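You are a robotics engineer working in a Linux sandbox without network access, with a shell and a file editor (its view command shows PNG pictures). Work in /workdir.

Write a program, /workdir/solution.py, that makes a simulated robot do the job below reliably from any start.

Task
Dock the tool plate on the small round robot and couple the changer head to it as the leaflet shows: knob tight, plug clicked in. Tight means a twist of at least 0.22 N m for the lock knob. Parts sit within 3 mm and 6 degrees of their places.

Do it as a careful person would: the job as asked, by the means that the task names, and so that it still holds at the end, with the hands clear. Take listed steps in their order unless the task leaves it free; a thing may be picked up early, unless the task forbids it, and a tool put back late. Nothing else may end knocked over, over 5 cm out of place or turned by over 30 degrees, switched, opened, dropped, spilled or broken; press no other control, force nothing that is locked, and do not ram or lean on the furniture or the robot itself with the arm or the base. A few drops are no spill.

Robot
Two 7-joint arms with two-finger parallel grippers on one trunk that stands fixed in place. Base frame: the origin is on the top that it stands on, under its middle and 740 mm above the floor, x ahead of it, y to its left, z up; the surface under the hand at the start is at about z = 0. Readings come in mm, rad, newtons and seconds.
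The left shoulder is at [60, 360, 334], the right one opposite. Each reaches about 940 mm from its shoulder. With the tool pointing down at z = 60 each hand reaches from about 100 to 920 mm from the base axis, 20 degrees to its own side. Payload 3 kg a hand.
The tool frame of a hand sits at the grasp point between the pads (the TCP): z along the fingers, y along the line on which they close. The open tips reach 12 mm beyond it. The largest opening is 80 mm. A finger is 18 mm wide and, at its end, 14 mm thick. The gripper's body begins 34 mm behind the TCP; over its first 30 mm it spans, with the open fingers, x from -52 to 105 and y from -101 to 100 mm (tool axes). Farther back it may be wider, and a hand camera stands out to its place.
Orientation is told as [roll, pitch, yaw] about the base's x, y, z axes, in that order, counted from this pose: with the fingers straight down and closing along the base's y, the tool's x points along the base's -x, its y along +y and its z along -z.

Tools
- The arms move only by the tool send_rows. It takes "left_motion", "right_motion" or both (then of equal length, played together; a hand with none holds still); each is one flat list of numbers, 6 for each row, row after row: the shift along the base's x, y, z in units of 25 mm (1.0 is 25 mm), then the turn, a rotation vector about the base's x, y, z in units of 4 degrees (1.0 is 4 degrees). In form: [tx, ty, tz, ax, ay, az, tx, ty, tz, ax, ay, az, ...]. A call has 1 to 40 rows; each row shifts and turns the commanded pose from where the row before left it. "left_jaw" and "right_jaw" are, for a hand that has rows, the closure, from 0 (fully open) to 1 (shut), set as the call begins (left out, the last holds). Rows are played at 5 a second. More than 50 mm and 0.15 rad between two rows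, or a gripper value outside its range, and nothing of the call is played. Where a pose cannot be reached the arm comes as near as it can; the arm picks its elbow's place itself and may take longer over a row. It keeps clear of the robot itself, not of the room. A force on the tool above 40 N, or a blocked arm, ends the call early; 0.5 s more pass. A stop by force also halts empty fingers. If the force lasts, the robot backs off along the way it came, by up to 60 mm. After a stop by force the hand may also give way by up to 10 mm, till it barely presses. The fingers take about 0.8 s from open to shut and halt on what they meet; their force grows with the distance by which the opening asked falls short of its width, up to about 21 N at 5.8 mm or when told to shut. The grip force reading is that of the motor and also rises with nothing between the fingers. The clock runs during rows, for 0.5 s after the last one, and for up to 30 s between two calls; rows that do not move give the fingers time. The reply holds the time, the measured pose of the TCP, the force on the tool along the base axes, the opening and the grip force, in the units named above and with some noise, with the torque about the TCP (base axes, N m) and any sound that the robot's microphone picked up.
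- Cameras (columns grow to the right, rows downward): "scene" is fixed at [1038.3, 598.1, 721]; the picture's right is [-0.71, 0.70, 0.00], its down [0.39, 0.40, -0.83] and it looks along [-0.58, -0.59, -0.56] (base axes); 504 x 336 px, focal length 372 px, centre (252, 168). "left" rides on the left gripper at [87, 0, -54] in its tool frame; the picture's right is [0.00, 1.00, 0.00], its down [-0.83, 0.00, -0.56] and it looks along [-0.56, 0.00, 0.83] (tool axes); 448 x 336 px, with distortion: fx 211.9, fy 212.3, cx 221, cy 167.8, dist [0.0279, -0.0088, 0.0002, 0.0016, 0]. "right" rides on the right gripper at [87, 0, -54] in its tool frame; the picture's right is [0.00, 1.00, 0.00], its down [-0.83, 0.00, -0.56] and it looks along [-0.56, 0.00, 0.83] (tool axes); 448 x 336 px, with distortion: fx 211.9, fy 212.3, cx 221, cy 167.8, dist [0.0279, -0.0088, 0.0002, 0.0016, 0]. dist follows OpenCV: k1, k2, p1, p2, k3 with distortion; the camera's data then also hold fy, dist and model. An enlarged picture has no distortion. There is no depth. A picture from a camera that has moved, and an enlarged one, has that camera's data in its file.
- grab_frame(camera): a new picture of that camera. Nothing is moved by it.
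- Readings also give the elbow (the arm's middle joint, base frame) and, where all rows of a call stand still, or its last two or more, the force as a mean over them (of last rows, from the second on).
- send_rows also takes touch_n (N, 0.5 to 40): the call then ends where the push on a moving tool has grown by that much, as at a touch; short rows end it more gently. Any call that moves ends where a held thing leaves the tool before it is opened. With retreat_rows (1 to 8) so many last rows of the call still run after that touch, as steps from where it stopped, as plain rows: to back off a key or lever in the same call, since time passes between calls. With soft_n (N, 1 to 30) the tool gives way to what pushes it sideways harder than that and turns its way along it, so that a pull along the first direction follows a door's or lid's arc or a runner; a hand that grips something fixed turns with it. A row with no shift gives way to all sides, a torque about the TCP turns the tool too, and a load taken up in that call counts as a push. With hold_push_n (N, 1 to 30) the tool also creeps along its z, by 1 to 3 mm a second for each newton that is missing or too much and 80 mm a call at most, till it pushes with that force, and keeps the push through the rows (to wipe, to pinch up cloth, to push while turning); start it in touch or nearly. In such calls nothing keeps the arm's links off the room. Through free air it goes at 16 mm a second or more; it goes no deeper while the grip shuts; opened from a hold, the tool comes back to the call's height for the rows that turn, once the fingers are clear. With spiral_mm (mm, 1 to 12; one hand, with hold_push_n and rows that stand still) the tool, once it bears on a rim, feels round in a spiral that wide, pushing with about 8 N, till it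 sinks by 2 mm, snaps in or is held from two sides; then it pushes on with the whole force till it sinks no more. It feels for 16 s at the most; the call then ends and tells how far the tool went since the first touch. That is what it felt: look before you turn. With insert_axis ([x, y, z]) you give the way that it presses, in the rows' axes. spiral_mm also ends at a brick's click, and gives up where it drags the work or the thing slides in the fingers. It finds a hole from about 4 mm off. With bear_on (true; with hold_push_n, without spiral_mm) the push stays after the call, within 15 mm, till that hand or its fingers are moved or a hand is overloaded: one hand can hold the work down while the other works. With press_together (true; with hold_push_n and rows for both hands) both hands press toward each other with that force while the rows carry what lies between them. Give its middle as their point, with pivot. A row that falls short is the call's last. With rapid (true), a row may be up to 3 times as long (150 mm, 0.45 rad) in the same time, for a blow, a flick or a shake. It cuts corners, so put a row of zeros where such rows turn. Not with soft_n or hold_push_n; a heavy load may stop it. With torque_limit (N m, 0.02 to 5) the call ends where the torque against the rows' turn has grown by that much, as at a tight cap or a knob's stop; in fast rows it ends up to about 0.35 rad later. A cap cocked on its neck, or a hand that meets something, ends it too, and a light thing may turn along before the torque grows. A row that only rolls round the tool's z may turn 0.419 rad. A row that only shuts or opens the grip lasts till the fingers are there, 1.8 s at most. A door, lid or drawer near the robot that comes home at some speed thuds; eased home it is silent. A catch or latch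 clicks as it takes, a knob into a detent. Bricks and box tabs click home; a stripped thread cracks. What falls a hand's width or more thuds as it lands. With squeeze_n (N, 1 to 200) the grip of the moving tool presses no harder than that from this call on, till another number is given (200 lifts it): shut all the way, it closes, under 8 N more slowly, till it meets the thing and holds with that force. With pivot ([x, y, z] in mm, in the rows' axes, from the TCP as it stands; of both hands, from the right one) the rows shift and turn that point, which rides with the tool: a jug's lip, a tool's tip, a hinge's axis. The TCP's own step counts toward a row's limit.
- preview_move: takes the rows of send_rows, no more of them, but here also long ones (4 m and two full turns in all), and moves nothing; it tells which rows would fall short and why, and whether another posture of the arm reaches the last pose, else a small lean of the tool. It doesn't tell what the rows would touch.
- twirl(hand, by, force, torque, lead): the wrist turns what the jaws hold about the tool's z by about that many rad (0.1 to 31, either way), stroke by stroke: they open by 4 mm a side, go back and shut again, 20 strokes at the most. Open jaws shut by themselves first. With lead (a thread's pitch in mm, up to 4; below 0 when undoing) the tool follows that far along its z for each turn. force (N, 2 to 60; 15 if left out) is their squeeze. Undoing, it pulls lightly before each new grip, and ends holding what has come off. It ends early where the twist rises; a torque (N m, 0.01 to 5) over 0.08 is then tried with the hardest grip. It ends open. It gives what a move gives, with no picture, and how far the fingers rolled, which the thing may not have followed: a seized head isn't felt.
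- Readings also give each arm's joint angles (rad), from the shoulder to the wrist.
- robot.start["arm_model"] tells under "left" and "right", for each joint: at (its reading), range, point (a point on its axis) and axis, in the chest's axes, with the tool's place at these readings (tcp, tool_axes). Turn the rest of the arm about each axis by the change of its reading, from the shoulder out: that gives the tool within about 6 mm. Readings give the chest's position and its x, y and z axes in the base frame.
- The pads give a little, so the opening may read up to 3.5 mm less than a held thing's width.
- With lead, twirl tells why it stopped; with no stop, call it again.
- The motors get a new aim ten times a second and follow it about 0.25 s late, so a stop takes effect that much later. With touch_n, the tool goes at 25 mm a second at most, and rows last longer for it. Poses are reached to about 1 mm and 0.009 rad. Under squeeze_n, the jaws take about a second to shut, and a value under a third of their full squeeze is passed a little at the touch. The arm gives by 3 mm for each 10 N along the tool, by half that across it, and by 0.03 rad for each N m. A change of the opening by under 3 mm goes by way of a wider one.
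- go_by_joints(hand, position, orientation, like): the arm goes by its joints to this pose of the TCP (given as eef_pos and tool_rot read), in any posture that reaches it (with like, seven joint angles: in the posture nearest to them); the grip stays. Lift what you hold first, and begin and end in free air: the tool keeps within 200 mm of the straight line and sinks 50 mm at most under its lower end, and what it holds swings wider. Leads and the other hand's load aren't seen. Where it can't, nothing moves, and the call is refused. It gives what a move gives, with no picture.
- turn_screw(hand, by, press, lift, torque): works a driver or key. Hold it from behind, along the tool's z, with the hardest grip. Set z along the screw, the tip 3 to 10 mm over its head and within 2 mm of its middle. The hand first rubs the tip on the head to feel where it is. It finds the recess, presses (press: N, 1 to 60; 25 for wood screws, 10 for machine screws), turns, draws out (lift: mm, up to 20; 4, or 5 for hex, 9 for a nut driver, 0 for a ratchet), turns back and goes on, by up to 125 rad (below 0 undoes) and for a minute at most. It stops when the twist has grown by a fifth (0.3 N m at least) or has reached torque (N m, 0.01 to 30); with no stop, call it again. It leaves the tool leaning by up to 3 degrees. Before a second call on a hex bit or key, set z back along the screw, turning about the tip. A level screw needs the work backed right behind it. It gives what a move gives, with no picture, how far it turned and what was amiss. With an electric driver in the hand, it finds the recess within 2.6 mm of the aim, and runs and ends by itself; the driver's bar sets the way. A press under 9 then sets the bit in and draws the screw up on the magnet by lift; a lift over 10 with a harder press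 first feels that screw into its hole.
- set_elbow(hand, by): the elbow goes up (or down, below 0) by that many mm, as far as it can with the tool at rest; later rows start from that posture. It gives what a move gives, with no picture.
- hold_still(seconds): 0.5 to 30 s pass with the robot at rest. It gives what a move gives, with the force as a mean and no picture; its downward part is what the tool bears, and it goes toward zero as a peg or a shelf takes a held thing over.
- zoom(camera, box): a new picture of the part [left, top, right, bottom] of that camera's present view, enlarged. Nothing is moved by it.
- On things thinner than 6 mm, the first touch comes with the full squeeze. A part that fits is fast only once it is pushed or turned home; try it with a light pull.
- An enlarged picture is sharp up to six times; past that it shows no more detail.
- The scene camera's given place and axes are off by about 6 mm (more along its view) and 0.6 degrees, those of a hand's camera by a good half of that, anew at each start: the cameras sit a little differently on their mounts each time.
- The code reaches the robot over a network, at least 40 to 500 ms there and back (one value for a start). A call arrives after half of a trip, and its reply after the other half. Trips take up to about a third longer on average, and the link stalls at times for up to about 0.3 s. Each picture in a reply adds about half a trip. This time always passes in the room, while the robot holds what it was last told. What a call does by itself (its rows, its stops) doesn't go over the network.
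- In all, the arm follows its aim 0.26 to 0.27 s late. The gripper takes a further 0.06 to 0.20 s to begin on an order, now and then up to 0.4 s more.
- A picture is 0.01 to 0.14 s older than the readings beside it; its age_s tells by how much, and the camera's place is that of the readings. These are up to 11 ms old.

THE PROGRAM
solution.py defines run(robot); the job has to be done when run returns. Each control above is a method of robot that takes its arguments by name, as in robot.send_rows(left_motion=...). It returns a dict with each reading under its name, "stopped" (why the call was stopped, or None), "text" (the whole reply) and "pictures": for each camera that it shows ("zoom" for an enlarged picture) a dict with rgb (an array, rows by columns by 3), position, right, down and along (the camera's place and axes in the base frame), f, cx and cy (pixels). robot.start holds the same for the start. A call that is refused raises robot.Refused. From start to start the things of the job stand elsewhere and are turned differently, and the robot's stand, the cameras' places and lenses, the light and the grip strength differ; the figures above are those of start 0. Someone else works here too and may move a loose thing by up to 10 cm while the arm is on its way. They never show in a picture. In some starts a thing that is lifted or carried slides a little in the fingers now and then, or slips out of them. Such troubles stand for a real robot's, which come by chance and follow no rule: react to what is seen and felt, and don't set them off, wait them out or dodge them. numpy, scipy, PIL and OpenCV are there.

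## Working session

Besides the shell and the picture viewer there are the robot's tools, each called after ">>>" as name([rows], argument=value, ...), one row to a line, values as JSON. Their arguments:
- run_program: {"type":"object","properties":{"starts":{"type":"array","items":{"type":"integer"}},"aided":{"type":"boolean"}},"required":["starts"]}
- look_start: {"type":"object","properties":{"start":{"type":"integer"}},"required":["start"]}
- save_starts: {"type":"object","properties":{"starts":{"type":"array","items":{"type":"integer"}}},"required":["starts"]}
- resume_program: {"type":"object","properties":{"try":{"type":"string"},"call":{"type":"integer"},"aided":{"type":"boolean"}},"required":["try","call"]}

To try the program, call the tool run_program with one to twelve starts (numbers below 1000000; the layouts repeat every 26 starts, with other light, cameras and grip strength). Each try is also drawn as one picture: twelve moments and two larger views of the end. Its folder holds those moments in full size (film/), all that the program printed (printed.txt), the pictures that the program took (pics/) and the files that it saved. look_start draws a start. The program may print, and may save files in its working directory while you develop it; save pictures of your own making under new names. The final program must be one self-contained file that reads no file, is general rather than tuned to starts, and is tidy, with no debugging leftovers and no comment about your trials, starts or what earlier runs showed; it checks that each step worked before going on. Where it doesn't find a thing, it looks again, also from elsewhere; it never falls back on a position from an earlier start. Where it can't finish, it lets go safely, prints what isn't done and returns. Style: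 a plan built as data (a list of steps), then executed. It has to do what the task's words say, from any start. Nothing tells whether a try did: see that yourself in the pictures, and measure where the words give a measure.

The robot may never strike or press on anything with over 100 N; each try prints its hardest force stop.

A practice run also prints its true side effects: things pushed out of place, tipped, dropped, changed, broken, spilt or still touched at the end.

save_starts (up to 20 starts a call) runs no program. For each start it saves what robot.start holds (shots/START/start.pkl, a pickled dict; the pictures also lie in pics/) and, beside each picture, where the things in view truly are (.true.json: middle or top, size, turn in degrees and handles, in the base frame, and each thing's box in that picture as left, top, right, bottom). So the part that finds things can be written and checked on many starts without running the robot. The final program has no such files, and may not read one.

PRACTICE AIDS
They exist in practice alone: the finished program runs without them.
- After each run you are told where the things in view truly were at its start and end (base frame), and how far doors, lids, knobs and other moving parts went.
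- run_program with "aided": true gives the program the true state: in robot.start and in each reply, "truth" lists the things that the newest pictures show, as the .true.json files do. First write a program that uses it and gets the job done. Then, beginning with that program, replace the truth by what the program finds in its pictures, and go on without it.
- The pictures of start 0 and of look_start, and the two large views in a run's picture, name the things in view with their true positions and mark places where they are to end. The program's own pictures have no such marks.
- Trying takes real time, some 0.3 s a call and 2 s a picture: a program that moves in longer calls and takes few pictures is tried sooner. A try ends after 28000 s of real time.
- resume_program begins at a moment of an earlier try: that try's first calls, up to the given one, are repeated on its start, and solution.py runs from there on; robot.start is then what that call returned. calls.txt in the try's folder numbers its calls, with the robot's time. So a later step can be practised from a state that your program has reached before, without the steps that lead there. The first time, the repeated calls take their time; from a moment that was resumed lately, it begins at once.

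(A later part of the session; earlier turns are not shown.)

```bash
cd /workdir && wc -l src/*.py main.py solution.py && cat build.sh && cat src/1_geometry.py src/2_shapes.py
```

```text
    98 src/1_geometry.py
   199 src/2_shapes.py
   421 src/3_vision.py
   184 src/4_arm.py
   280 src/5_plan.py
   447 src/6_job.py
  1629 main.py
  1690 solution.py
  4948 total
#!/bin/bash
cd /workdir; cat src/*.py > main.py
if [ "$1" = final ]; then cp main.py solution.py; else cat main.py dev/wrap.py $1 > solution.py; fi
python3 -c "exec(open('main.py').read())" && wc -l main.py
"""Dock the tool plate on the round robot and couple the changer head to it.

Lengths are in mm and angles in degrees, in the robot's base frame, unless a name says otherwise.
A pose is a 4 x 4 matrix. A hand's state is (x, y, z, yaw, pitch): its fingers always close level.
"""
import copy
import itertools
from dataclasses import dataclass, field
from functools import lru_cache

import cv2
import numpy as np
from numpy.lib.stride_tricks import sliding_window_view
from scipy.ndimage import gaussian_filter1d
from scipy.optimize import least_squares
from scipy.spatial import ConvexHull
from scipy.spatial.distance import cdist
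from scipy.spatial.transform import Rotation


class Trouble(Exception):
    """Something did not work out; the step may be tried again."""


# ------------------------------------------------------------------------------------ geometry

UP = np.array([0.0, 0.0, 1.0])
TOOL_DOWN = np.diag([-1.0, 1.0, -1.0, 1.0])


def pose(place=(0, 0, 0), yaw=0.0, pitch=0.0, roll=0.0):
    matrix = np.eye(4)
    matrix[:3, :3] = Rotation.from_euler("xyz", [roll, pitch, yaw], degrees=True).as_matrix()
    matrix[:3, 3] = place
    return matrix


def tool_poses(states):
    """The tool's poses for an array of hand states."""
    states = np.reshape(states, (-1, 5))
    matrices = np.tile(np.eye(4), (len(states), 1, 1))
    matrices[:, :3, :3] = Rotation.from_euler("yz", states[:, [4, 3]], degrees=True).as_matrix()
    matrices[:, :3, 3] = states[:, :3]
    return matrices @ TOOL_DOWN


def state_of(tool):
    """The hand state nearest to a pose of the tool."""
    turn = (tool @ TOOL_DOWN)[:3, :3]
    angles = np.degrees([np.arctan2(-turn[0, 1], turn[1, 1]), np.arctan2(-turn[2, 0], turn[2, 2])])
    return np.r_[tool[:3, 3], angles]


def nudge(offsets):
    """A small motion, given as a shift and a rotation vector."""
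    matrix = np.eye(4)
    matrix[:3, :3] = cv2.Rodrigues(np.radians(offsets[3:]))[0]
    matrix[:3, 3] = offsets[:3]
    return matrix


def inverse(matrix):
    return np.linalg.inv(matrix)


def moved(matrix, points):
    return np.asarray(points, float) @ matrix[:3, :3].T + matrix[:3, 3]


def length(vectors):
    return np.linalg.norm(vectors, axis=-1)


def unit(vectors):
    return vectors / np.maximum(length(vectors), 1e-9)[..., None]


def heading(vector):
    return np.degrees(np.arctan2(vector[..., 1], vector[..., 0]))


def direction(yaw):
    return np.array([np.cos(np.radians(yaw)), np.sin(np.radians(yaw)), 0.0])


def wrapped(angle):
    return (angle + 180) % 360 - 180


def angle_between(first, second):
    return float(np.degrees(np.arccos(np.clip(first @ second, -1, 1))))


def thinned(points, step):
    """Indices of about one point for each cube of the given size."""
    return np.unique(np.floor(points / step + 0.37).astype(int), axis=0, return_index=True)[1]


# -------------------------------------------------------------------------------------- shapes

CAMERA_IN_TOOL = np.array([[0, -0.827, -0.562, 87], [1, 0, 0, 0], [0, -0.562, 0.827, -54], [0, 0, 0, 1]])


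class Solid:
    """A convex piece of one colour."""

    def __init__(self, colour, *corners):
        self.colour = colour
        self.hull = ConvexHull(np.vstack(corners))
        self.corners = self.hull.points[self.hull.vertices]
        self.planes = np.unique(self.hull.equations.round(4) + 0.0, axis=0)

    def edges(self, step):
        """Rows of: a point on an edge, the edge's direction, the normals of its two faces."""
        hull, rows = self.hull, []
        for face, others in enumerate(hull.neighbors):
            for other in others[others > face]:
                first, second = hull.equations[[face, other], :3]
                if first @ second < 0.99999:
                    a, b = hull.points[np.intersect1d(hull.simplices[face], hull.simplices[other])]
                    count = max(1, round(length(b - a) / step))
                    rows += [np.r_[a + (b - a) * (i + 0.5) / count, unit(b - a), first, second]
                             for i in range(count)]
        return np.array(rows)

    def faces(self, step):
        """Rows of: a point on the surface, the normal there."""
        rows = []
        for (a, b, c), plane in zip(self.hull.points[self.hull.simplices], self.hull.equations):
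            count = int(2 * max(length(b - a), length(c - a)) / step) + 1
            u, v = (np.mgrid[:count, :count].reshape(2, -1, 1) + 1 / 3) / count
            points = (a + u * (b - a) + v * (c - a))[(u + v)[:, 0] < 1]
            rows.append(np.c_[points, np.tile(plane[:3], (len(points), 1))])
        rows = np.vstack(rows)
        return rows[thinned(rows[:, :3], step)]

    def distance(self, points):
        """How far points lie outside: exact over a face, too small beside an edge."""
        return (points @ self.planes[:, :3].T + self.planes[:, 3]).max(-1)

    def hides(self, points, eye):
        height = points @ self.planes[:, :3].T + self.planes[:, 3] + 0.3
        climb = (eye - points) @ self.planes[:, :3].T
        crossing = -height / np.where(np.abs(climb) < 1e-9, 1e-9, climb)
        enter = np.where(climb < 0, crossing, 0).max(1)
        return enter < np.where(climb >= 0, crossing, 1).min(1)


@dataclass
class Mark:
    """A ring on a top face, or the mouth of a hole (no inner radius, no colour)."""
    centre: tuple
    outer: float
    inner: float = 0.0
    colour: str = ""


class Shape:
    """A thing's solids and marks, with points on its edges and faces. Its foot is at z = 0."""

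    def __init__(self, solids, marks=(), step=2.5):
        self.solids, self.marks = solids, marks
        self.corners = np.vstack([solid.corners for solid in solids])
        low, high = self.corners.min(0), self.corners.max(0)
        self.size, self.middle = high - low, (low + high) / 2
        self.radius = length(self.corners - self.middle).max()
        edges, faces, colours = [solid.edges(step) for solid in solids], [], []
        for solid in solids:
            rows = solid.faces(step)
            for mark in marks:
                rows = rows[length(rows[:, :3] - mark.centre) > mark.outer + 1]
            faces.append(rows)
            colours += [solid.colour] * len(rows)
        for mark in marks:
            out, up = circle(1, 0, 28), np.tile(UP, (28, 1))
            edges += [np.c_[mark.centre + radius * out, np.cross(up, out), up, up]
                      for radius in (mark.inner, mark.outer) if radius]
            if mark.colour:
                faces.append(np.c_[mark.centre + (mark.inner + mark.outer) / 2 * out, up])
                colours += [mark.colour] * 28
        self.edges, self.faces, self.colours = np.vstack(edges), np.vstack(faces), np.array(colours)
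        skin = np.vstack([self.corners, self.edges[:, :3], self.faces[:, :3]])
        self.skin = skin[thinned(skin, max(step, 4))]

    def distance(self, points):
        return np.min([solid.distance(points) for solid in self.solids], axis=0)

    def hides(self, points, eye):
        hidden = length(np.cross(unit(points - eye), self.middle - eye)) < self.radius
        if hidden.any():
            hidden[hidden] = np.any([solid.hides(points[hidden], eye) for solid in self.solids], axis=0)
        return hidden


def circle(radius, z, count=32):
    return np.array([radius * direction(360 * i / count) + z * UP for i in range(count)])


def box(x, y, z):
    return np.array(list(itertools.product(x, y, z)), float)


def turned(colour, *profile, count=32):
    """A round solid from pairs of radius and height."""
    return Solid(colour, *[circle(radius, z, count) for radius, z in profile])


def oval(colour, radius, half_width, height):
    """A disc with two flat sides."""
    limit = np.degrees(np.arcsin(half_width / radius))
    rim = np.array([side * radius * direction(a) for a in np.linspace(-limit, limit, 13) for side in (1, -1)])
    return Solid(colour, rim, rim + height * UP)


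def rest_post(colour, spigot, pin):
    return Shape([turned(colour, (spigot - 1.2, 0), (spigot, 1.5), (spigot, 12)),
                  turned(colour, (10, 12), (10, 36)),
                  turned(colour, (pin, 36), (pin, 45), (pin - 1.5, 49))])


@lru_cache(None)
def hand_shape(opening):
    """The gripper with its camera, in the tool's frame."""
    gap = opening / 2
    fingers = [Solid("", box((-9, 9), (side * gap, side * (gap + 14)), (-8, 12)),
                     box((-10.5, 10.5), (side * (gap + 13), side * (gap + 28)), (-34,))) for side in (1, -1)]
    palm = Solid("", box((-19, 19), (-101, 101), (-34,)), box((-32, 32), (-103, 103), (-85, -160)))
    sensor = Solid("", box((-52, -20), (-16, 16), (-78, -42)))
    camera = Solid("", moved(CAMERA_IN_TOOL, box((-13, 13), (-13, 13), (-25, 0))))
    stalk = Solid("", box((88,), (-6, 6), (-76, -62)), box((28,), (-6, 6), (-96, -80)))
    return Shape(fingers + [palm, sensor, camera, stalk], step=12)


ROUND_PARTS = ("blue post", "orange post", "pin", "knob", "plug")
PIN_HOLES = [(-20, 15), (20, 15)]
DRUM = [turned("grey", (115, 88), (115, 100), count=72), turned("", (126, 10), (126, 45), (118, 86), count=72)]
SHAPES = {
    "drum": Shape(DRUM, step=10),
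    "round robot": Shape(
        DRUM, [Mark((-38, 0, 100), 14.95, 12, "blue"), Mark((38, 0, 100), 14.95, 12, "orange")], step=10),
    "blue post": rest_post("blue", 6, 5),
    "orange post": rest_post("orange", 5, 3.5),
    "plate": Shape(
        [oval("gold", 51.6, 26.8, 16), turned("", (3.8, 16), (3.8, 54), count=16)],
        [Mark((-38, 0, 16), 8.4, 6.7, "blue"), Mark((38, 0, 16), 8.4, 6.7, "orange")]
        + [Mark((*hole, 16), 7.3) for hole in PIN_HOLES], step=3),
    "pin": Shape([turned("steel", (5, 0), (6, 1), (6, 30), (3.5, 36))]),
    "head": Shape(
        [oval("grey", 45.8, 26.7, 26), Solid("blue", box((-75.5, -45), (-16.8, 16.8), (0, 21.5))),
         Solid("black", box((45.7, 81.8), (-17.8, 17.8), (0, 26)))],
        [Mark((0, 0, 26), 5.5), Mark((64, 0, 26), 7.3)] + [Mark((*hole, 26), 7.3) for hole in PIN_HOLES], step=3),
    "knob": Shape([turned("red", (17.2, 0), (16.7, 18))], [Mark((0, 0, 18), 6.4, 4.4, "gold")]),
    "plug": Shape([turned("", (5.5, 0), (6, 1), (6, 10)), turned("", (9, 10), (9, 20.1)),
                   turned("green", (8.9, 20.1), (8.9, 37.1), (5.8, 43.2))]),
    "holder": Shape([Solid("white", box((-75, 75), (-50, 50), (0, 18)))], step=8),
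    "leaflet": Shape([Solid("white", box((-210, 210), (-96, -94), (0,)), box((-210, 210), (94, 96), (265,)))],
                     step=14),
    "mast": Shape([turned("", (55, 0), (55, 50)), Solid("", box((-130, 70), (-35, 35), (50, 115))),
                   Solid("", circle(22, 115, 12), circle(22, 800, 12) - (165, 0, 0))], step=14),
    "arm base": Shape([turned("", (80, 0), (70, 400)), Solid("", box((-155, 0), (-95, 95), (0, 110)))], step=20),
}


@dataclass
class Thing:
    """A shape at a pose."""
    name: str
    pose: np.ndarray
    shape: Shape = None
    score: float = 0.0

    def __post_init__(self):
        self.shape = self.shape or SHAPES[self.name]

    @property
    def middle(self):
        return moved(self.pose, self.shape.middle)

    @property
    def skin(self):
        return moved(self.pose, self.shape.skin)

    def at(self, new_pose):
        return Thing(self.name, new_pose, self.shape, self.score)

    def distance(self, points):
        return self.shape.distance(moved(inverse(self.pose), points))

    def hides(self, points, eye):
        back = inverse(self.pose)
        return self.shape.hides(moved(back, points), moved(back, eye))


def upright(thing):
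    return thing.pose[2, 2] > 0.95
```

```bash
cd /workdir && cat src/3_vision.py
```

```text
# -------------------------------------------------------------------------------------- vision

NEUTRAL = np.array([0.2, -0.16])
HUES = {"blue": (134, 0.4), "green": (-150, 0.2), "gold": (-82, 0.22), "orange": (-49, 0.25), "red": (-5, 0.25)}


def ramp(values, low, high):
    return np.clip((values - low) / (high - low), 0, 1).astype(np.float32)


def blurred(image, sigma):
    return cv2.GaussianBlur(image, (0, 0), sigma)


class Camera:
    """A camera, with what has been learnt of it: its mount's error, and the table's tint in its pictures."""

    def __init__(self, robot, name):
        picture = robot.start["pictures"][name]
        self.robot, self.name = robot, name
        self.size = np.array(picture["rgb"].shape[1::-1])
        self.focal, self.centre = picture["f"], np.array([picture["cx"], picture["cy"]])
        self.mount, self.bias, self.tint = np.zeros(6), np.zeros(3), np.zeros(2)
        self.learn_tint(View(picture, self))

    def learn_tint(self, view):
        """The table is the commonest bluish thing in a wide picture."""
        chroma = view.chroma.reshape(-1, 2) + self.tint
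        bluish = chroma[chroma[:, 1] - chroma[:, 0] > 0.2]
        if len(bluish) > 0.04 * len(chroma):
            self.tint = np.median(bluish, axis=0)
            for _ in range(4):
                self.tint = np.median(chroma[length(chroma - self.tint) < 0.08], axis=0)

    def take(self, middle=None, zoom=1.0, hand=None):
        """An enlarged picture, which is free of distortion."""
        half = self.size / 2 / np.clip(zoom, 1.02, 5)
        middle = np.clip(self.size / 2 if middle is None else middle, half, self.size - half)
        frame = [int(round(value)) for value in (*(middle - half), *(middle + half))]
        return View(self.robot.zoom(camera=self.name, box=frame)["pictures"]["zoom"], self, hand)


class View:
    """A picture, its camera, and the hand that the camera rides on."""

    def __init__(self, picture, camera, hand=None):
        self.rgb = np.asarray(picture["rgb"], np.float32)
        self.size = np.array(self.rgb.shape[1::-1])
        self.camera, self.hand, self.maps = camera, hand, {}
        self.given = np.eye(4)
        axes = np.array([picture["right"], picture["down"], picture["along"]], float).T
        self.given[:3, :3] = Rotation.from_matrix(axes).as_matrix()
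        self.given[:3, 3] = picture["position"] + camera.bias
        self.focal = np.array([picture["f"], picture.get("fy", picture["f"])], float)
        self.centre = np.array([picture["cx"], picture["cy"]], float) - 0.5

    def halved(self):
        if "halved" not in self.maps:
            half = self.maps["halved"] = copy.copy(self)
            half.rgb, half.maps = cv2.pyrDown(self.rgb), {}
            half.size, half.focal, half.centre = np.array(half.rgb.shape[1::-1]), self.focal / 2, self.centre / 2
        return self.maps["halved"]

    @property
    def chroma(self):
        """Log ratios of red and blue to green, less the table's."""
        logs = np.log(blurred(self.rgb, 0.7) + 4)
        return logs[..., [0, 2]] - logs[..., [1]] - self.camera.tint

    def colour(self, name):
        """For each pixel, from 0 to 1, how well it fits a colour."""
        if name not in self.maps:
            chroma = self.chroma
            tinge = chroma - NEUTRAL
            if name in HUES:
                hue, least = HUES[name]
                fit = ramp(length(tinge), least - 0.07, least + 0.05) * ramp(np.abs(wrapped(heading(tinge) - hue)), 26, 14)
            elif name == "table":
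                fit = ramp(length(chroma), 0.12, 0.06)
            elif name == "print":
                fit = ramp(blurred(self.edge_maps().max(0) * self.colour("white"), 5), 0.2, 0.55)
            elif name in ("steel", "black"):
                fit = ramp(length(chroma - NEUTRAL / 2), 0.32, 0.2)
            else:
                fit = ramp(length(tinge), 0.19, 0.11)
            self.maps[name] = fit
        return self.maps[name]

    def oddness(self, span):
        """How far each pixel stands out from the table within some pixels of it."""
        light = np.log(blurred(self.rgb.mean(2), 0.8) + 8)
        usual = cv2.medianBlur((light * 44).astype(np.uint8), 2 * int(span) + 1) / 44 + 0.01
        return np.maximum(ramp(np.abs(light - usual), 0.05, 0.25), 1 - self.colour("table"))

    def edge_maps(self):
        """For eight directions, how clearly an edge crosses each pixel or its neighbours."""
        if "edges" not in self.maps:
            smooth = blurred(self.rgb, 0.7)
            dx, dy = (cv2.Sobel(smooth, cv2.CV_32F, *order) / 8 for order in ((1, 0), (0, 1)))
            xx, yy, xy = (dx * dx).sum(2), (dy * dy).sum(2), (dx * dy).sum(2)
            strength = ramp(np.sqrt(xx + yy) / (smooth.mean(2) + 25), 0.012, 0.05)
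            angle = np.arctan2(2 * xy, xx - yy) / 2
            maps = [strength * ramp(np.abs(np.cos(angle - k * np.pi / 8)), 0.75, 0.96) for k in range(8)]
            self.maps["edges"] = np.array([(cv2.dilate(each, None) + blurred(each, 1)) / 2 for each in maps])
        return self.maps["edges"]

    @property
    def pose(self):
        return self.given @ nudge(self.camera.mount)

    @property
    def eye(self):
        return self.pose[:3, 3]

    def project(self, points, camera=None):
        camera = self.pose if camera is None else camera
        local = (points - camera[:3, 3]) @ camera[:3, :3]
        return self.centre + self.focal * local[..., :2] / np.maximum(local[..., 2:], 1e-3)

    def at_height(self, pixels, z):
        """Where the rays through these pixels meet a level."""
        flat = (np.asarray(pixels, float) - self.centre) / self.focal
        rays = np.concatenate([flat, np.ones_like(flat[..., :1])], -1) @ self.pose[:3, :3].T
        return self.eye + rays * (z - self.eye[2]) / np.minimum(rays[..., 2:], -1e-3)

    def scale(self, point):
        """Pixels for each mm at that point."""
        return self.focal[0] / max((point - self.eye) @ self.pose[:3, 2], 1)

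    def shows(self, points, others=()):
        pixels, eye = self.project(points), self.eye
        seen = ((pixels > 2) & (pixels < self.size - 3)).all(1)
        for other in [*others, *([self.hand] if self.hand else [])]:
            seen[seen] = ~other.hides(points[seen], eye)
        return seen


def outline(thing, view, others=()):
    """The edge points that a view should show: in the thing's frame, as pixels, with their normals."""
    edges = thing.shape.edges
    eye = moved(inverse(thing.pose), view.eye)
    sight = unit(eye - edges[:, :3])
    first, second = ((edges[:, i:i + 3] * sight).sum(1) for i in (6, 9))
    bend = (edges[:, 6:9] * edges[:, 9:]).sum(1)
    creased = (np.minimum(first, second) > 0) & ((bend < 0.5) | (bend > 0.99999))
    edges = edges[(first * second < 0) | creased]
    edges = edges[view.shows(moved(thing.pose, edges[:, :3]), [thing, *others])]
    pixels = view.project(moved(thing.pose, edges[:, :3]))
    along = unit(view.project(moved(thing.pose, edges[:, :3] + 0.05 * edges[:, 3:6])) - pixels)
    return edges[:, :3], pixels, along[:, ::-1] * (1, -1)


def patches(thing, view, others=()):
    """For each of a thing's colours, pixels at which a view should show it."""
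    faces, colours = thing.shape.faces, thing.shape.colours
    facing = (faces[:, 3:] * unit(moved(inverse(thing.pose), view.eye) - faces[:, :3])).sum(1) > 0.35
    facing &= (faces[:, 5] > 0.7) | np.isin(colours, ("grey", "black"), invert=True)
    result = {}
    for colour in sorted(set(colours[facing]) - {""}):
        points = moved(thing.pose, faces[facing & (colours == colour), :3])
        points = points[::len(points) // 50 + 1]
        points = points[view.shows(points, [thing, *others])]
        if len(points) > 3:
            result[colour] = view.project(points)
    return result


def surround(thing, view, others=()):
    """Pixels just outside a thing, where the table should show if the thing stands on it."""
    hull = cv2.convexHull(view.project(moved(thing.pose, thing.shape.corners)).astype(np.float32))[:, 0]
    hull = np.r_[hull, hull[:1]]
    run = np.r_[0, np.cumsum(length(np.diff(hull, axis=0)))]
    pixels = np.stack([np.interp(np.linspace(0, run[-1], 40, endpoint=False), run, each) for each in hull.T], 1)
    pixels += 3.5 * unit(pixels - pixels.mean(0))
    return pixels[view.shows(view.at_height(pixels, 0), others)]


def colour_score(thing, view, others=()):
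    fits = [sample(view.colour(colour), pixels[None]).mean() for colour, pixels in patches(thing, view, others).items()]
    return float(np.mean(fits)) if fits else 0.0


def sample(image, pixels):
    pixels = pixels.astype(np.float32)
    return cv2.remap(image, pixels[..., 0], pixels[..., 1], cv2.INTER_LINEAR, borderMode=cv2.BORDER_REPLICATE)


def nearest_edges(view, pixels, normals, reach):
    """For each pixel: the distance along its normal to the clearest edge nearby, and how clear that is."""
    steps = np.arange(-reach - 2, reach + 2.01, 0.5)
    profile = sample(view.rgb, pixels[:, None] + steps[:, None] * normals[:, None])
    slope = length(gaussian_filter1d(profile, 1.6, axis=1, order=1))[:, 3:-3]
    steps = steps[3:-3]
    before, here, after = slope[:, :-2], slope[:, 1:-1], slope[:, 2:]
    peaks = np.where((here >= before) & (here > after), here, 0)
    best = (np.sqrt(peaks) * np.exp(-0.7 * (steps[1:-1] / reach) ** 2)).argmax(1)
    before, peak, after = (values[np.arange(len(best)), best] for values in (before, peaks, after))
    fraction = np.clip(0.25 * (before - after) / np.minimum(before - 2 * peak + after, -1e-6), -0.25, 0.25)
    contrast = peak / (profile.mean((1, 2)) + 25)
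    return steps[best + 1] + fraction, np.clip((contrast - 0.006) / 0.02, 0, 1)


def refine(thing, views, slack, others=(), axes=None, reaches=(5, 3, 2), mount_slack=np.zeros(6)):
    """Fit a thing's edges to pictures. Its score is the share of edges found where they should be.

    `slack` tells how far it may shift along and turn about `axes` (the base's if left out);
    `mount_slack` does the same for the camera's mount, which is then corrected too.
    """
    frame = np.eye(4) if axes is None else axes.copy()
    frame[:3, 3] = thing.middle
    before, after = frame, inverse(frame) @ thing.pose
    slack = np.r_[slack, mount_slack].astype(float)
    free, values, mount = slack > 0, np.zeros(12), views[0].camera.mount.copy()
    for reach in reaches:
        current, matches = thing.at(before @ nudge(values[:6]) @ after), []
        for view in views:
            points, pixels, normals = outline(current, view, others)
            if len(points):
                shifts, weights = nearest_edges(view, pixels, normals, reach)
                matches.append((view, points, pixels + shifts[:, None] * normals, normals, weights))
        if sum(len(match[1]) for match in matches) < 12:
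            return Thing(thing.name, thing.pose, thing.shape)

        def misses():
            placed, shift = before @ nudge(values[:6]) @ after, values[6:] if free[6:].any() else None
            return np.concatenate([
                ((view.project(moved(placed, points), None if shift is None else view.given @ nudge(mount + shift))
                  - found) * normals).sum(1) for view, points, found, normals, _ in matches])

        def residuals(guess):
            values[free] = guess
            miss = misses() / (reach / 4)
            return np.r_[np.sqrt(weights * np.log1p(miss ** 2)) * np.sign(miss), 2 * guess / slack[free]]

        weights = np.concatenate([match[4] for match in matches])
        values[free] = least_squares(residuals, values[free] + 1e-3, x_scale=slack[free], max_nfev=12,
                                     diff_step=None).x
        if free[6:].any():
            views[0].camera.mount[:] = mount + values[6:]
    score = float(np.mean(weights * np.exp(-0.5 * misses() ** 2)))
    return Thing(thing.name, before @ nudge(values[:6]) @ after, thing.shape, score)


def slide(thing, view, radius, others=()):
    """Slide a thing over its level, by up to about that radius, to where its edges and colours fit best."""
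    while view.scale(thing.middle) * min(thing.shape.radius, 70) > 42:
        view = view.halved()
    _, pixels, normals = outline(thing, view, others)
    colours = patches(thing, view, others)
    if len(pixels) < 12 or not colours:
        return Thing(thing.name, thing.pose, thing.shape)
    reach = int(np.clip(radius * view.scale(thing.middle), 2, 24))

    def gathered(maps, layers, at):
        padded = np.pad(maps, ((0, 0), (reach, reach), (reach, reach)))
        windows = sliding_window_view(padded, (2 * reach + 1,) * 2, axis=(1, 2))
        return windows[layers, at[:, 1].round().astype(int), at[:, 0].round().astype(int)].mean(0)

    fit = gathered(view.edge_maps(), (heading(normals) / 22.5).round().astype(int) % 8, pixels)
    fit = fit * (0.15 + np.mean([gathered(view.colour(name)[None], 0, at) for name, at in colours.items()], axis=0))
    around = surround(thing, view) if abs(thing.skin[:, 2].min()) < 11 else []
    if len(around):
        fit *= 0.2 + 0.8 * gathered(view.colour("table")[None], 0, around)
    best = np.array(np.unravel_index(fit.argmax(), fit.shape))[::-1] - reach
    shift = view.at_height(view.project(thing.middle) + best, thing.middle[2]) - thing.middle
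    return Thing(thing.name, pose(shift) @ thing.pose, thing.shape, float(fit.max()))


def judged(thing, view, others=(), slack=None):
    """Fit a thing that stands on a level to a picture, and score it by its edges and colours."""
    symmetric = thing.name in ROUND_PARTS and upright(thing)
    reach = max(2.5, view.scale(thing.middle) * min(thing.shape.radius, 70) / 12)
    thing = refine(thing, [view], slack or [4, 4, 0, 0, 0, 0 if symmetric else 6], others, reaches=(reach, reach / 2 + 1, 2))
    thing.score *= 0.2 + 0.8 * colour_score(thing, view, others)
    around = surround(thing, view, others) if abs(thing.skin[:, 2].min()) < 11 else []
    if len(around):
        thing.score *= ramp(sample(view.colour("table"), around[None]).mean(), -0.1, 0.7)
    return thing


def fit_in_hand(part, view, tool):
    """Fit a held part to a picture: as it was gripped or, if that fits clearly better, slid or swung."""
    spin = 0 if part.name in ROUND_PARTS else 1.5
    best = refine(part, [view], [1.5, 0.5, 0.4, 0.4, 1, spin], axes=tool, reaches=(7, 4, 2))
    coarse = view.halved()
    guesses = [part.at(tool @ pose((0, 0, sunk), pitch=swing) @ inverse(tool) @ part.pose)
               for sunk in (-3, 0, 3, 6, 10, 14) for swing in (0, -7, 7, -15, 15, -25, 25)]
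    guesses = sorted((slide(guess, coarse, 9) for guess in guesses), key=lambda each: -each.score)
    for guess in guesses[:3]:
        guess = refine(guess, [view], [3, 1, 3, 0.5, 5, 2 * spin], axes=tool, reaches=(7, 4, 2))
        sideways = abs(moved(inverse(tool), guess.middle)[1] - moved(inverse(tool), part.middle)[1])
        if guess.score > best.score + 0.08 and sideways < 3:
            best = guess
    return best


def visible_share(thing, view, others=()):
    return view.shows(thing.skin, others).mean()


def seeds(view, solid, count):
    """Pixels at which a blob of a solid's colour and size stands out, the clearest first."""
    span = np.sort(np.ptp(solid.corners, axis=0))[1]
    while span * view.scale(view.at_height(view.size / 2, 0)) > 20:
        view = view.halved()
    span *= view.scale(view.at_height(view.size / 2, 0))
    image = view.oddness(2 * span + 2) if solid.colour == "steel" else view.colour(solid.colour)
    blob = blurred(image, 0.3 * span + 0.3) - (1.6 if solid.colour == "steel" else 0.8) * blurred(image, 1.3 * span + 1)
    peaks = np.argwhere((blob == cv2.dilate(blob, np.ones((int(span) | 1,) * 2))) & (blob > 0.08))
    peaks = peaks[np.argsort(-blob[tuple(peaks.T)])][:count, ::-1]
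    return [(view, peak) for peak in peaks]


def rest_poses(name, fallen):
    """The ways in which a thing can rest on a level: standing, or after a fall."""
    if fallen:
        turns = [pose(yaw=yaw, pitch=90) for yaw in range(0, 360, 12)] if name in ROUND_PARTS else []
    elif name in ROUND_PARTS:
        turns = [pose()]
    else:
        turns = [pose(yaw=yaw) for yaw in range(0, 180 if name == "holder" else 360, 9)]
    return [pose(-moved(turn, SHAPES[name].corners)[:, 2].min() * UP) @ turn for turn in turns]


def search(name, view, others=(), fallen=False):
    """Things of this kind that a picture seems to show, the likeliest first."""
    shape, found = SHAPES[name], []
    solid = max(shape.solids, key=lambda each: (each.colour in HUES, bool(each.colour), each.hull.volume))
    for level_view, pixel in seeds(view, solid, 3 if solid.colour in HUES else 7):
        guesses = []
        for rest in rest_poses(name, fallen):
            anchor = moved(rest, solid.corners.mean(0))
            if not guesses:
                level = level_under(level_view, pixel, anchor[2], others)
                spot = level_view.at_height(pixel, level + anchor[2])
                if length(spot[:2]) > 1300 or not view.shows(spot[None], others)[0]:
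                    break
            guesses.append(slide(Thing(name, pose(spot - anchor) @ rest), view, 0.3 * shape.radius + 8))
        for guess in sorted(guesses, key=lambda each: -each.score)[:2]:
            if guess.score > 0.15:
                thing = judged(guess, view, others)
                overlap = min((other.distance(thing.skin).min() for other in others), default=0)
                if overlap > -6 and visible_share(thing, view, others) > 0.55:
                    found.append(thing)
    return sorted(found, key=lambda each: -each.score)


def level_under(view, pixel, height, others):
    """The height of the surface that bears what is seen at a pixel: the table, or a flat top on it."""
    for other in others:
        if other.name in ("round robot", "holder"):
            top = other.skin[:, 2].max()
            if other.distance(view.at_height(pixel, top + height) - (height + 2) * UP) < 0:
                return top
    return 0.0


def table_region(view):
    """The outlines, as pixels, of the large table-coloured areas."""
    mask = cv2.morphologyEx((view.colour("table") > 0.5).astype(np.uint8), cv2.MORPH_OPEN, np.ones((5, 5)))
    outlines = cv2.findContours(mask, cv2.RETR_LIST, cv2.CHAIN_APPROX_NONE)[0]
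    return [each for each in outlines if cv2.contourArea(each) > 0.015 * mask.size]


def find_drum(view):
    """Where the round robot's body stands in a wide picture, whichever way it faces."""
    table = view.at_height(np.vstack(table_region(view))[:, 0], 0)[:, :2]
    low, high = np.maximum(table.min(0), -1100), np.minimum(table.max(0), 1100)
    places = [np.array([x, y, 0]) for x in np.arange(low[0], high[0], 80) for y in np.arange(low[1], high[1], 80)]
    guesses = [Thing("drum", pose(place)) for place in places]
    guesses = [slide(guess, view, 50) for guess in guesses if visible_share(guess, view) > 0.7]
    guesses = sorted(guesses, key=lambda each: -each.score)[:4]
    return max((judged(guess, view, slack=[10, 10, 0, 0, 0, 0]) for guess in guesses), key=lambda each: each.score)


def find_rings(drum, view, others=()):
    """The round robot, turned so that its rings match a close picture of its top."""
    drum = judged(slide(drum, view, 30, others), view, others, [10, 10, 0, 0, 0, 0])
    turns = [Thing("round robot", pose(drum.pose[:3, 3], yaw)) for yaw in range(0, 360, 3)]
    best = max(turns, key=lambda each: colour_score(each, view))
    return judged(best, view, others)


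def leaflet_guesses(view):
    """Poses at which the leaflet's foot runs along a straight border of the table's colour."""
    guesses = []
    for border in table_region(view):
        corners = view.at_height(cv2.approxPolyDP(border, 2.0, True)[:, 0], 0)
        for first, second in zip(corners, np.roll(corners, 1, axis=0)):
            if 70 < length(second - first) < 470:
                for start, end in ((first, second), (second, first)):
                    turn = pose(yaw=heading(end - start))
                    guesses += [pose(start - moved(turn, (-210, -95, 0))) @ turn,
                                pose(end - moved(turn, (210, -95, 0))) @ turn]
    return [Thing("leaflet", guess) for guess in guesses if length(guess[:2, 3]) < 1300]


def leaflet_support(leaflet, view, others):
    """How much of a leaflet's outline a picture shows against the table, with print inside it."""
    _, pixels, normals = outline(leaflet, view, others)
    faces = moved(leaflet.pose, leaflet.shape.faces[::5, :3])
    faces = faces[view.shows(faces, others)]
    if len(pixels) < 5 or len(faces) < 5:
        return 0.0
    outward = 4 * normals * np.sign(((pixels - view.project(leaflet.middle)) * normals).sum(1))[:, None]
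    table, inside = view.colour("table"), view.project(faces)[None]
    border = (sample(table, (pixels + outward)[None]) - 2 * sample(table, (pixels - outward)[None])).sum()
    return float(border + (0.5 * sample(view.colour("print"), inside) - sample(table, inside) - 0.15).sum())


def find_leaflet(views, others):
    guesses = [guess for view in views for guess in leaflet_guesses(view)]
    for _ in range(2):
        for guess in guesses:
            guess.score = sum(leaflet_support(guess, view, others) for view in views)
        guesses = sorted(guesses, key=lambda each: -each.score)[:4]
        best = guesses[0] if guesses and guesses[0].score > 20 else None
        guesses += [refine(guess, views, [15, 15, 0, 0, 0, 4], others, reaches=(8, 4)) for guess in guesses]
    return best
```

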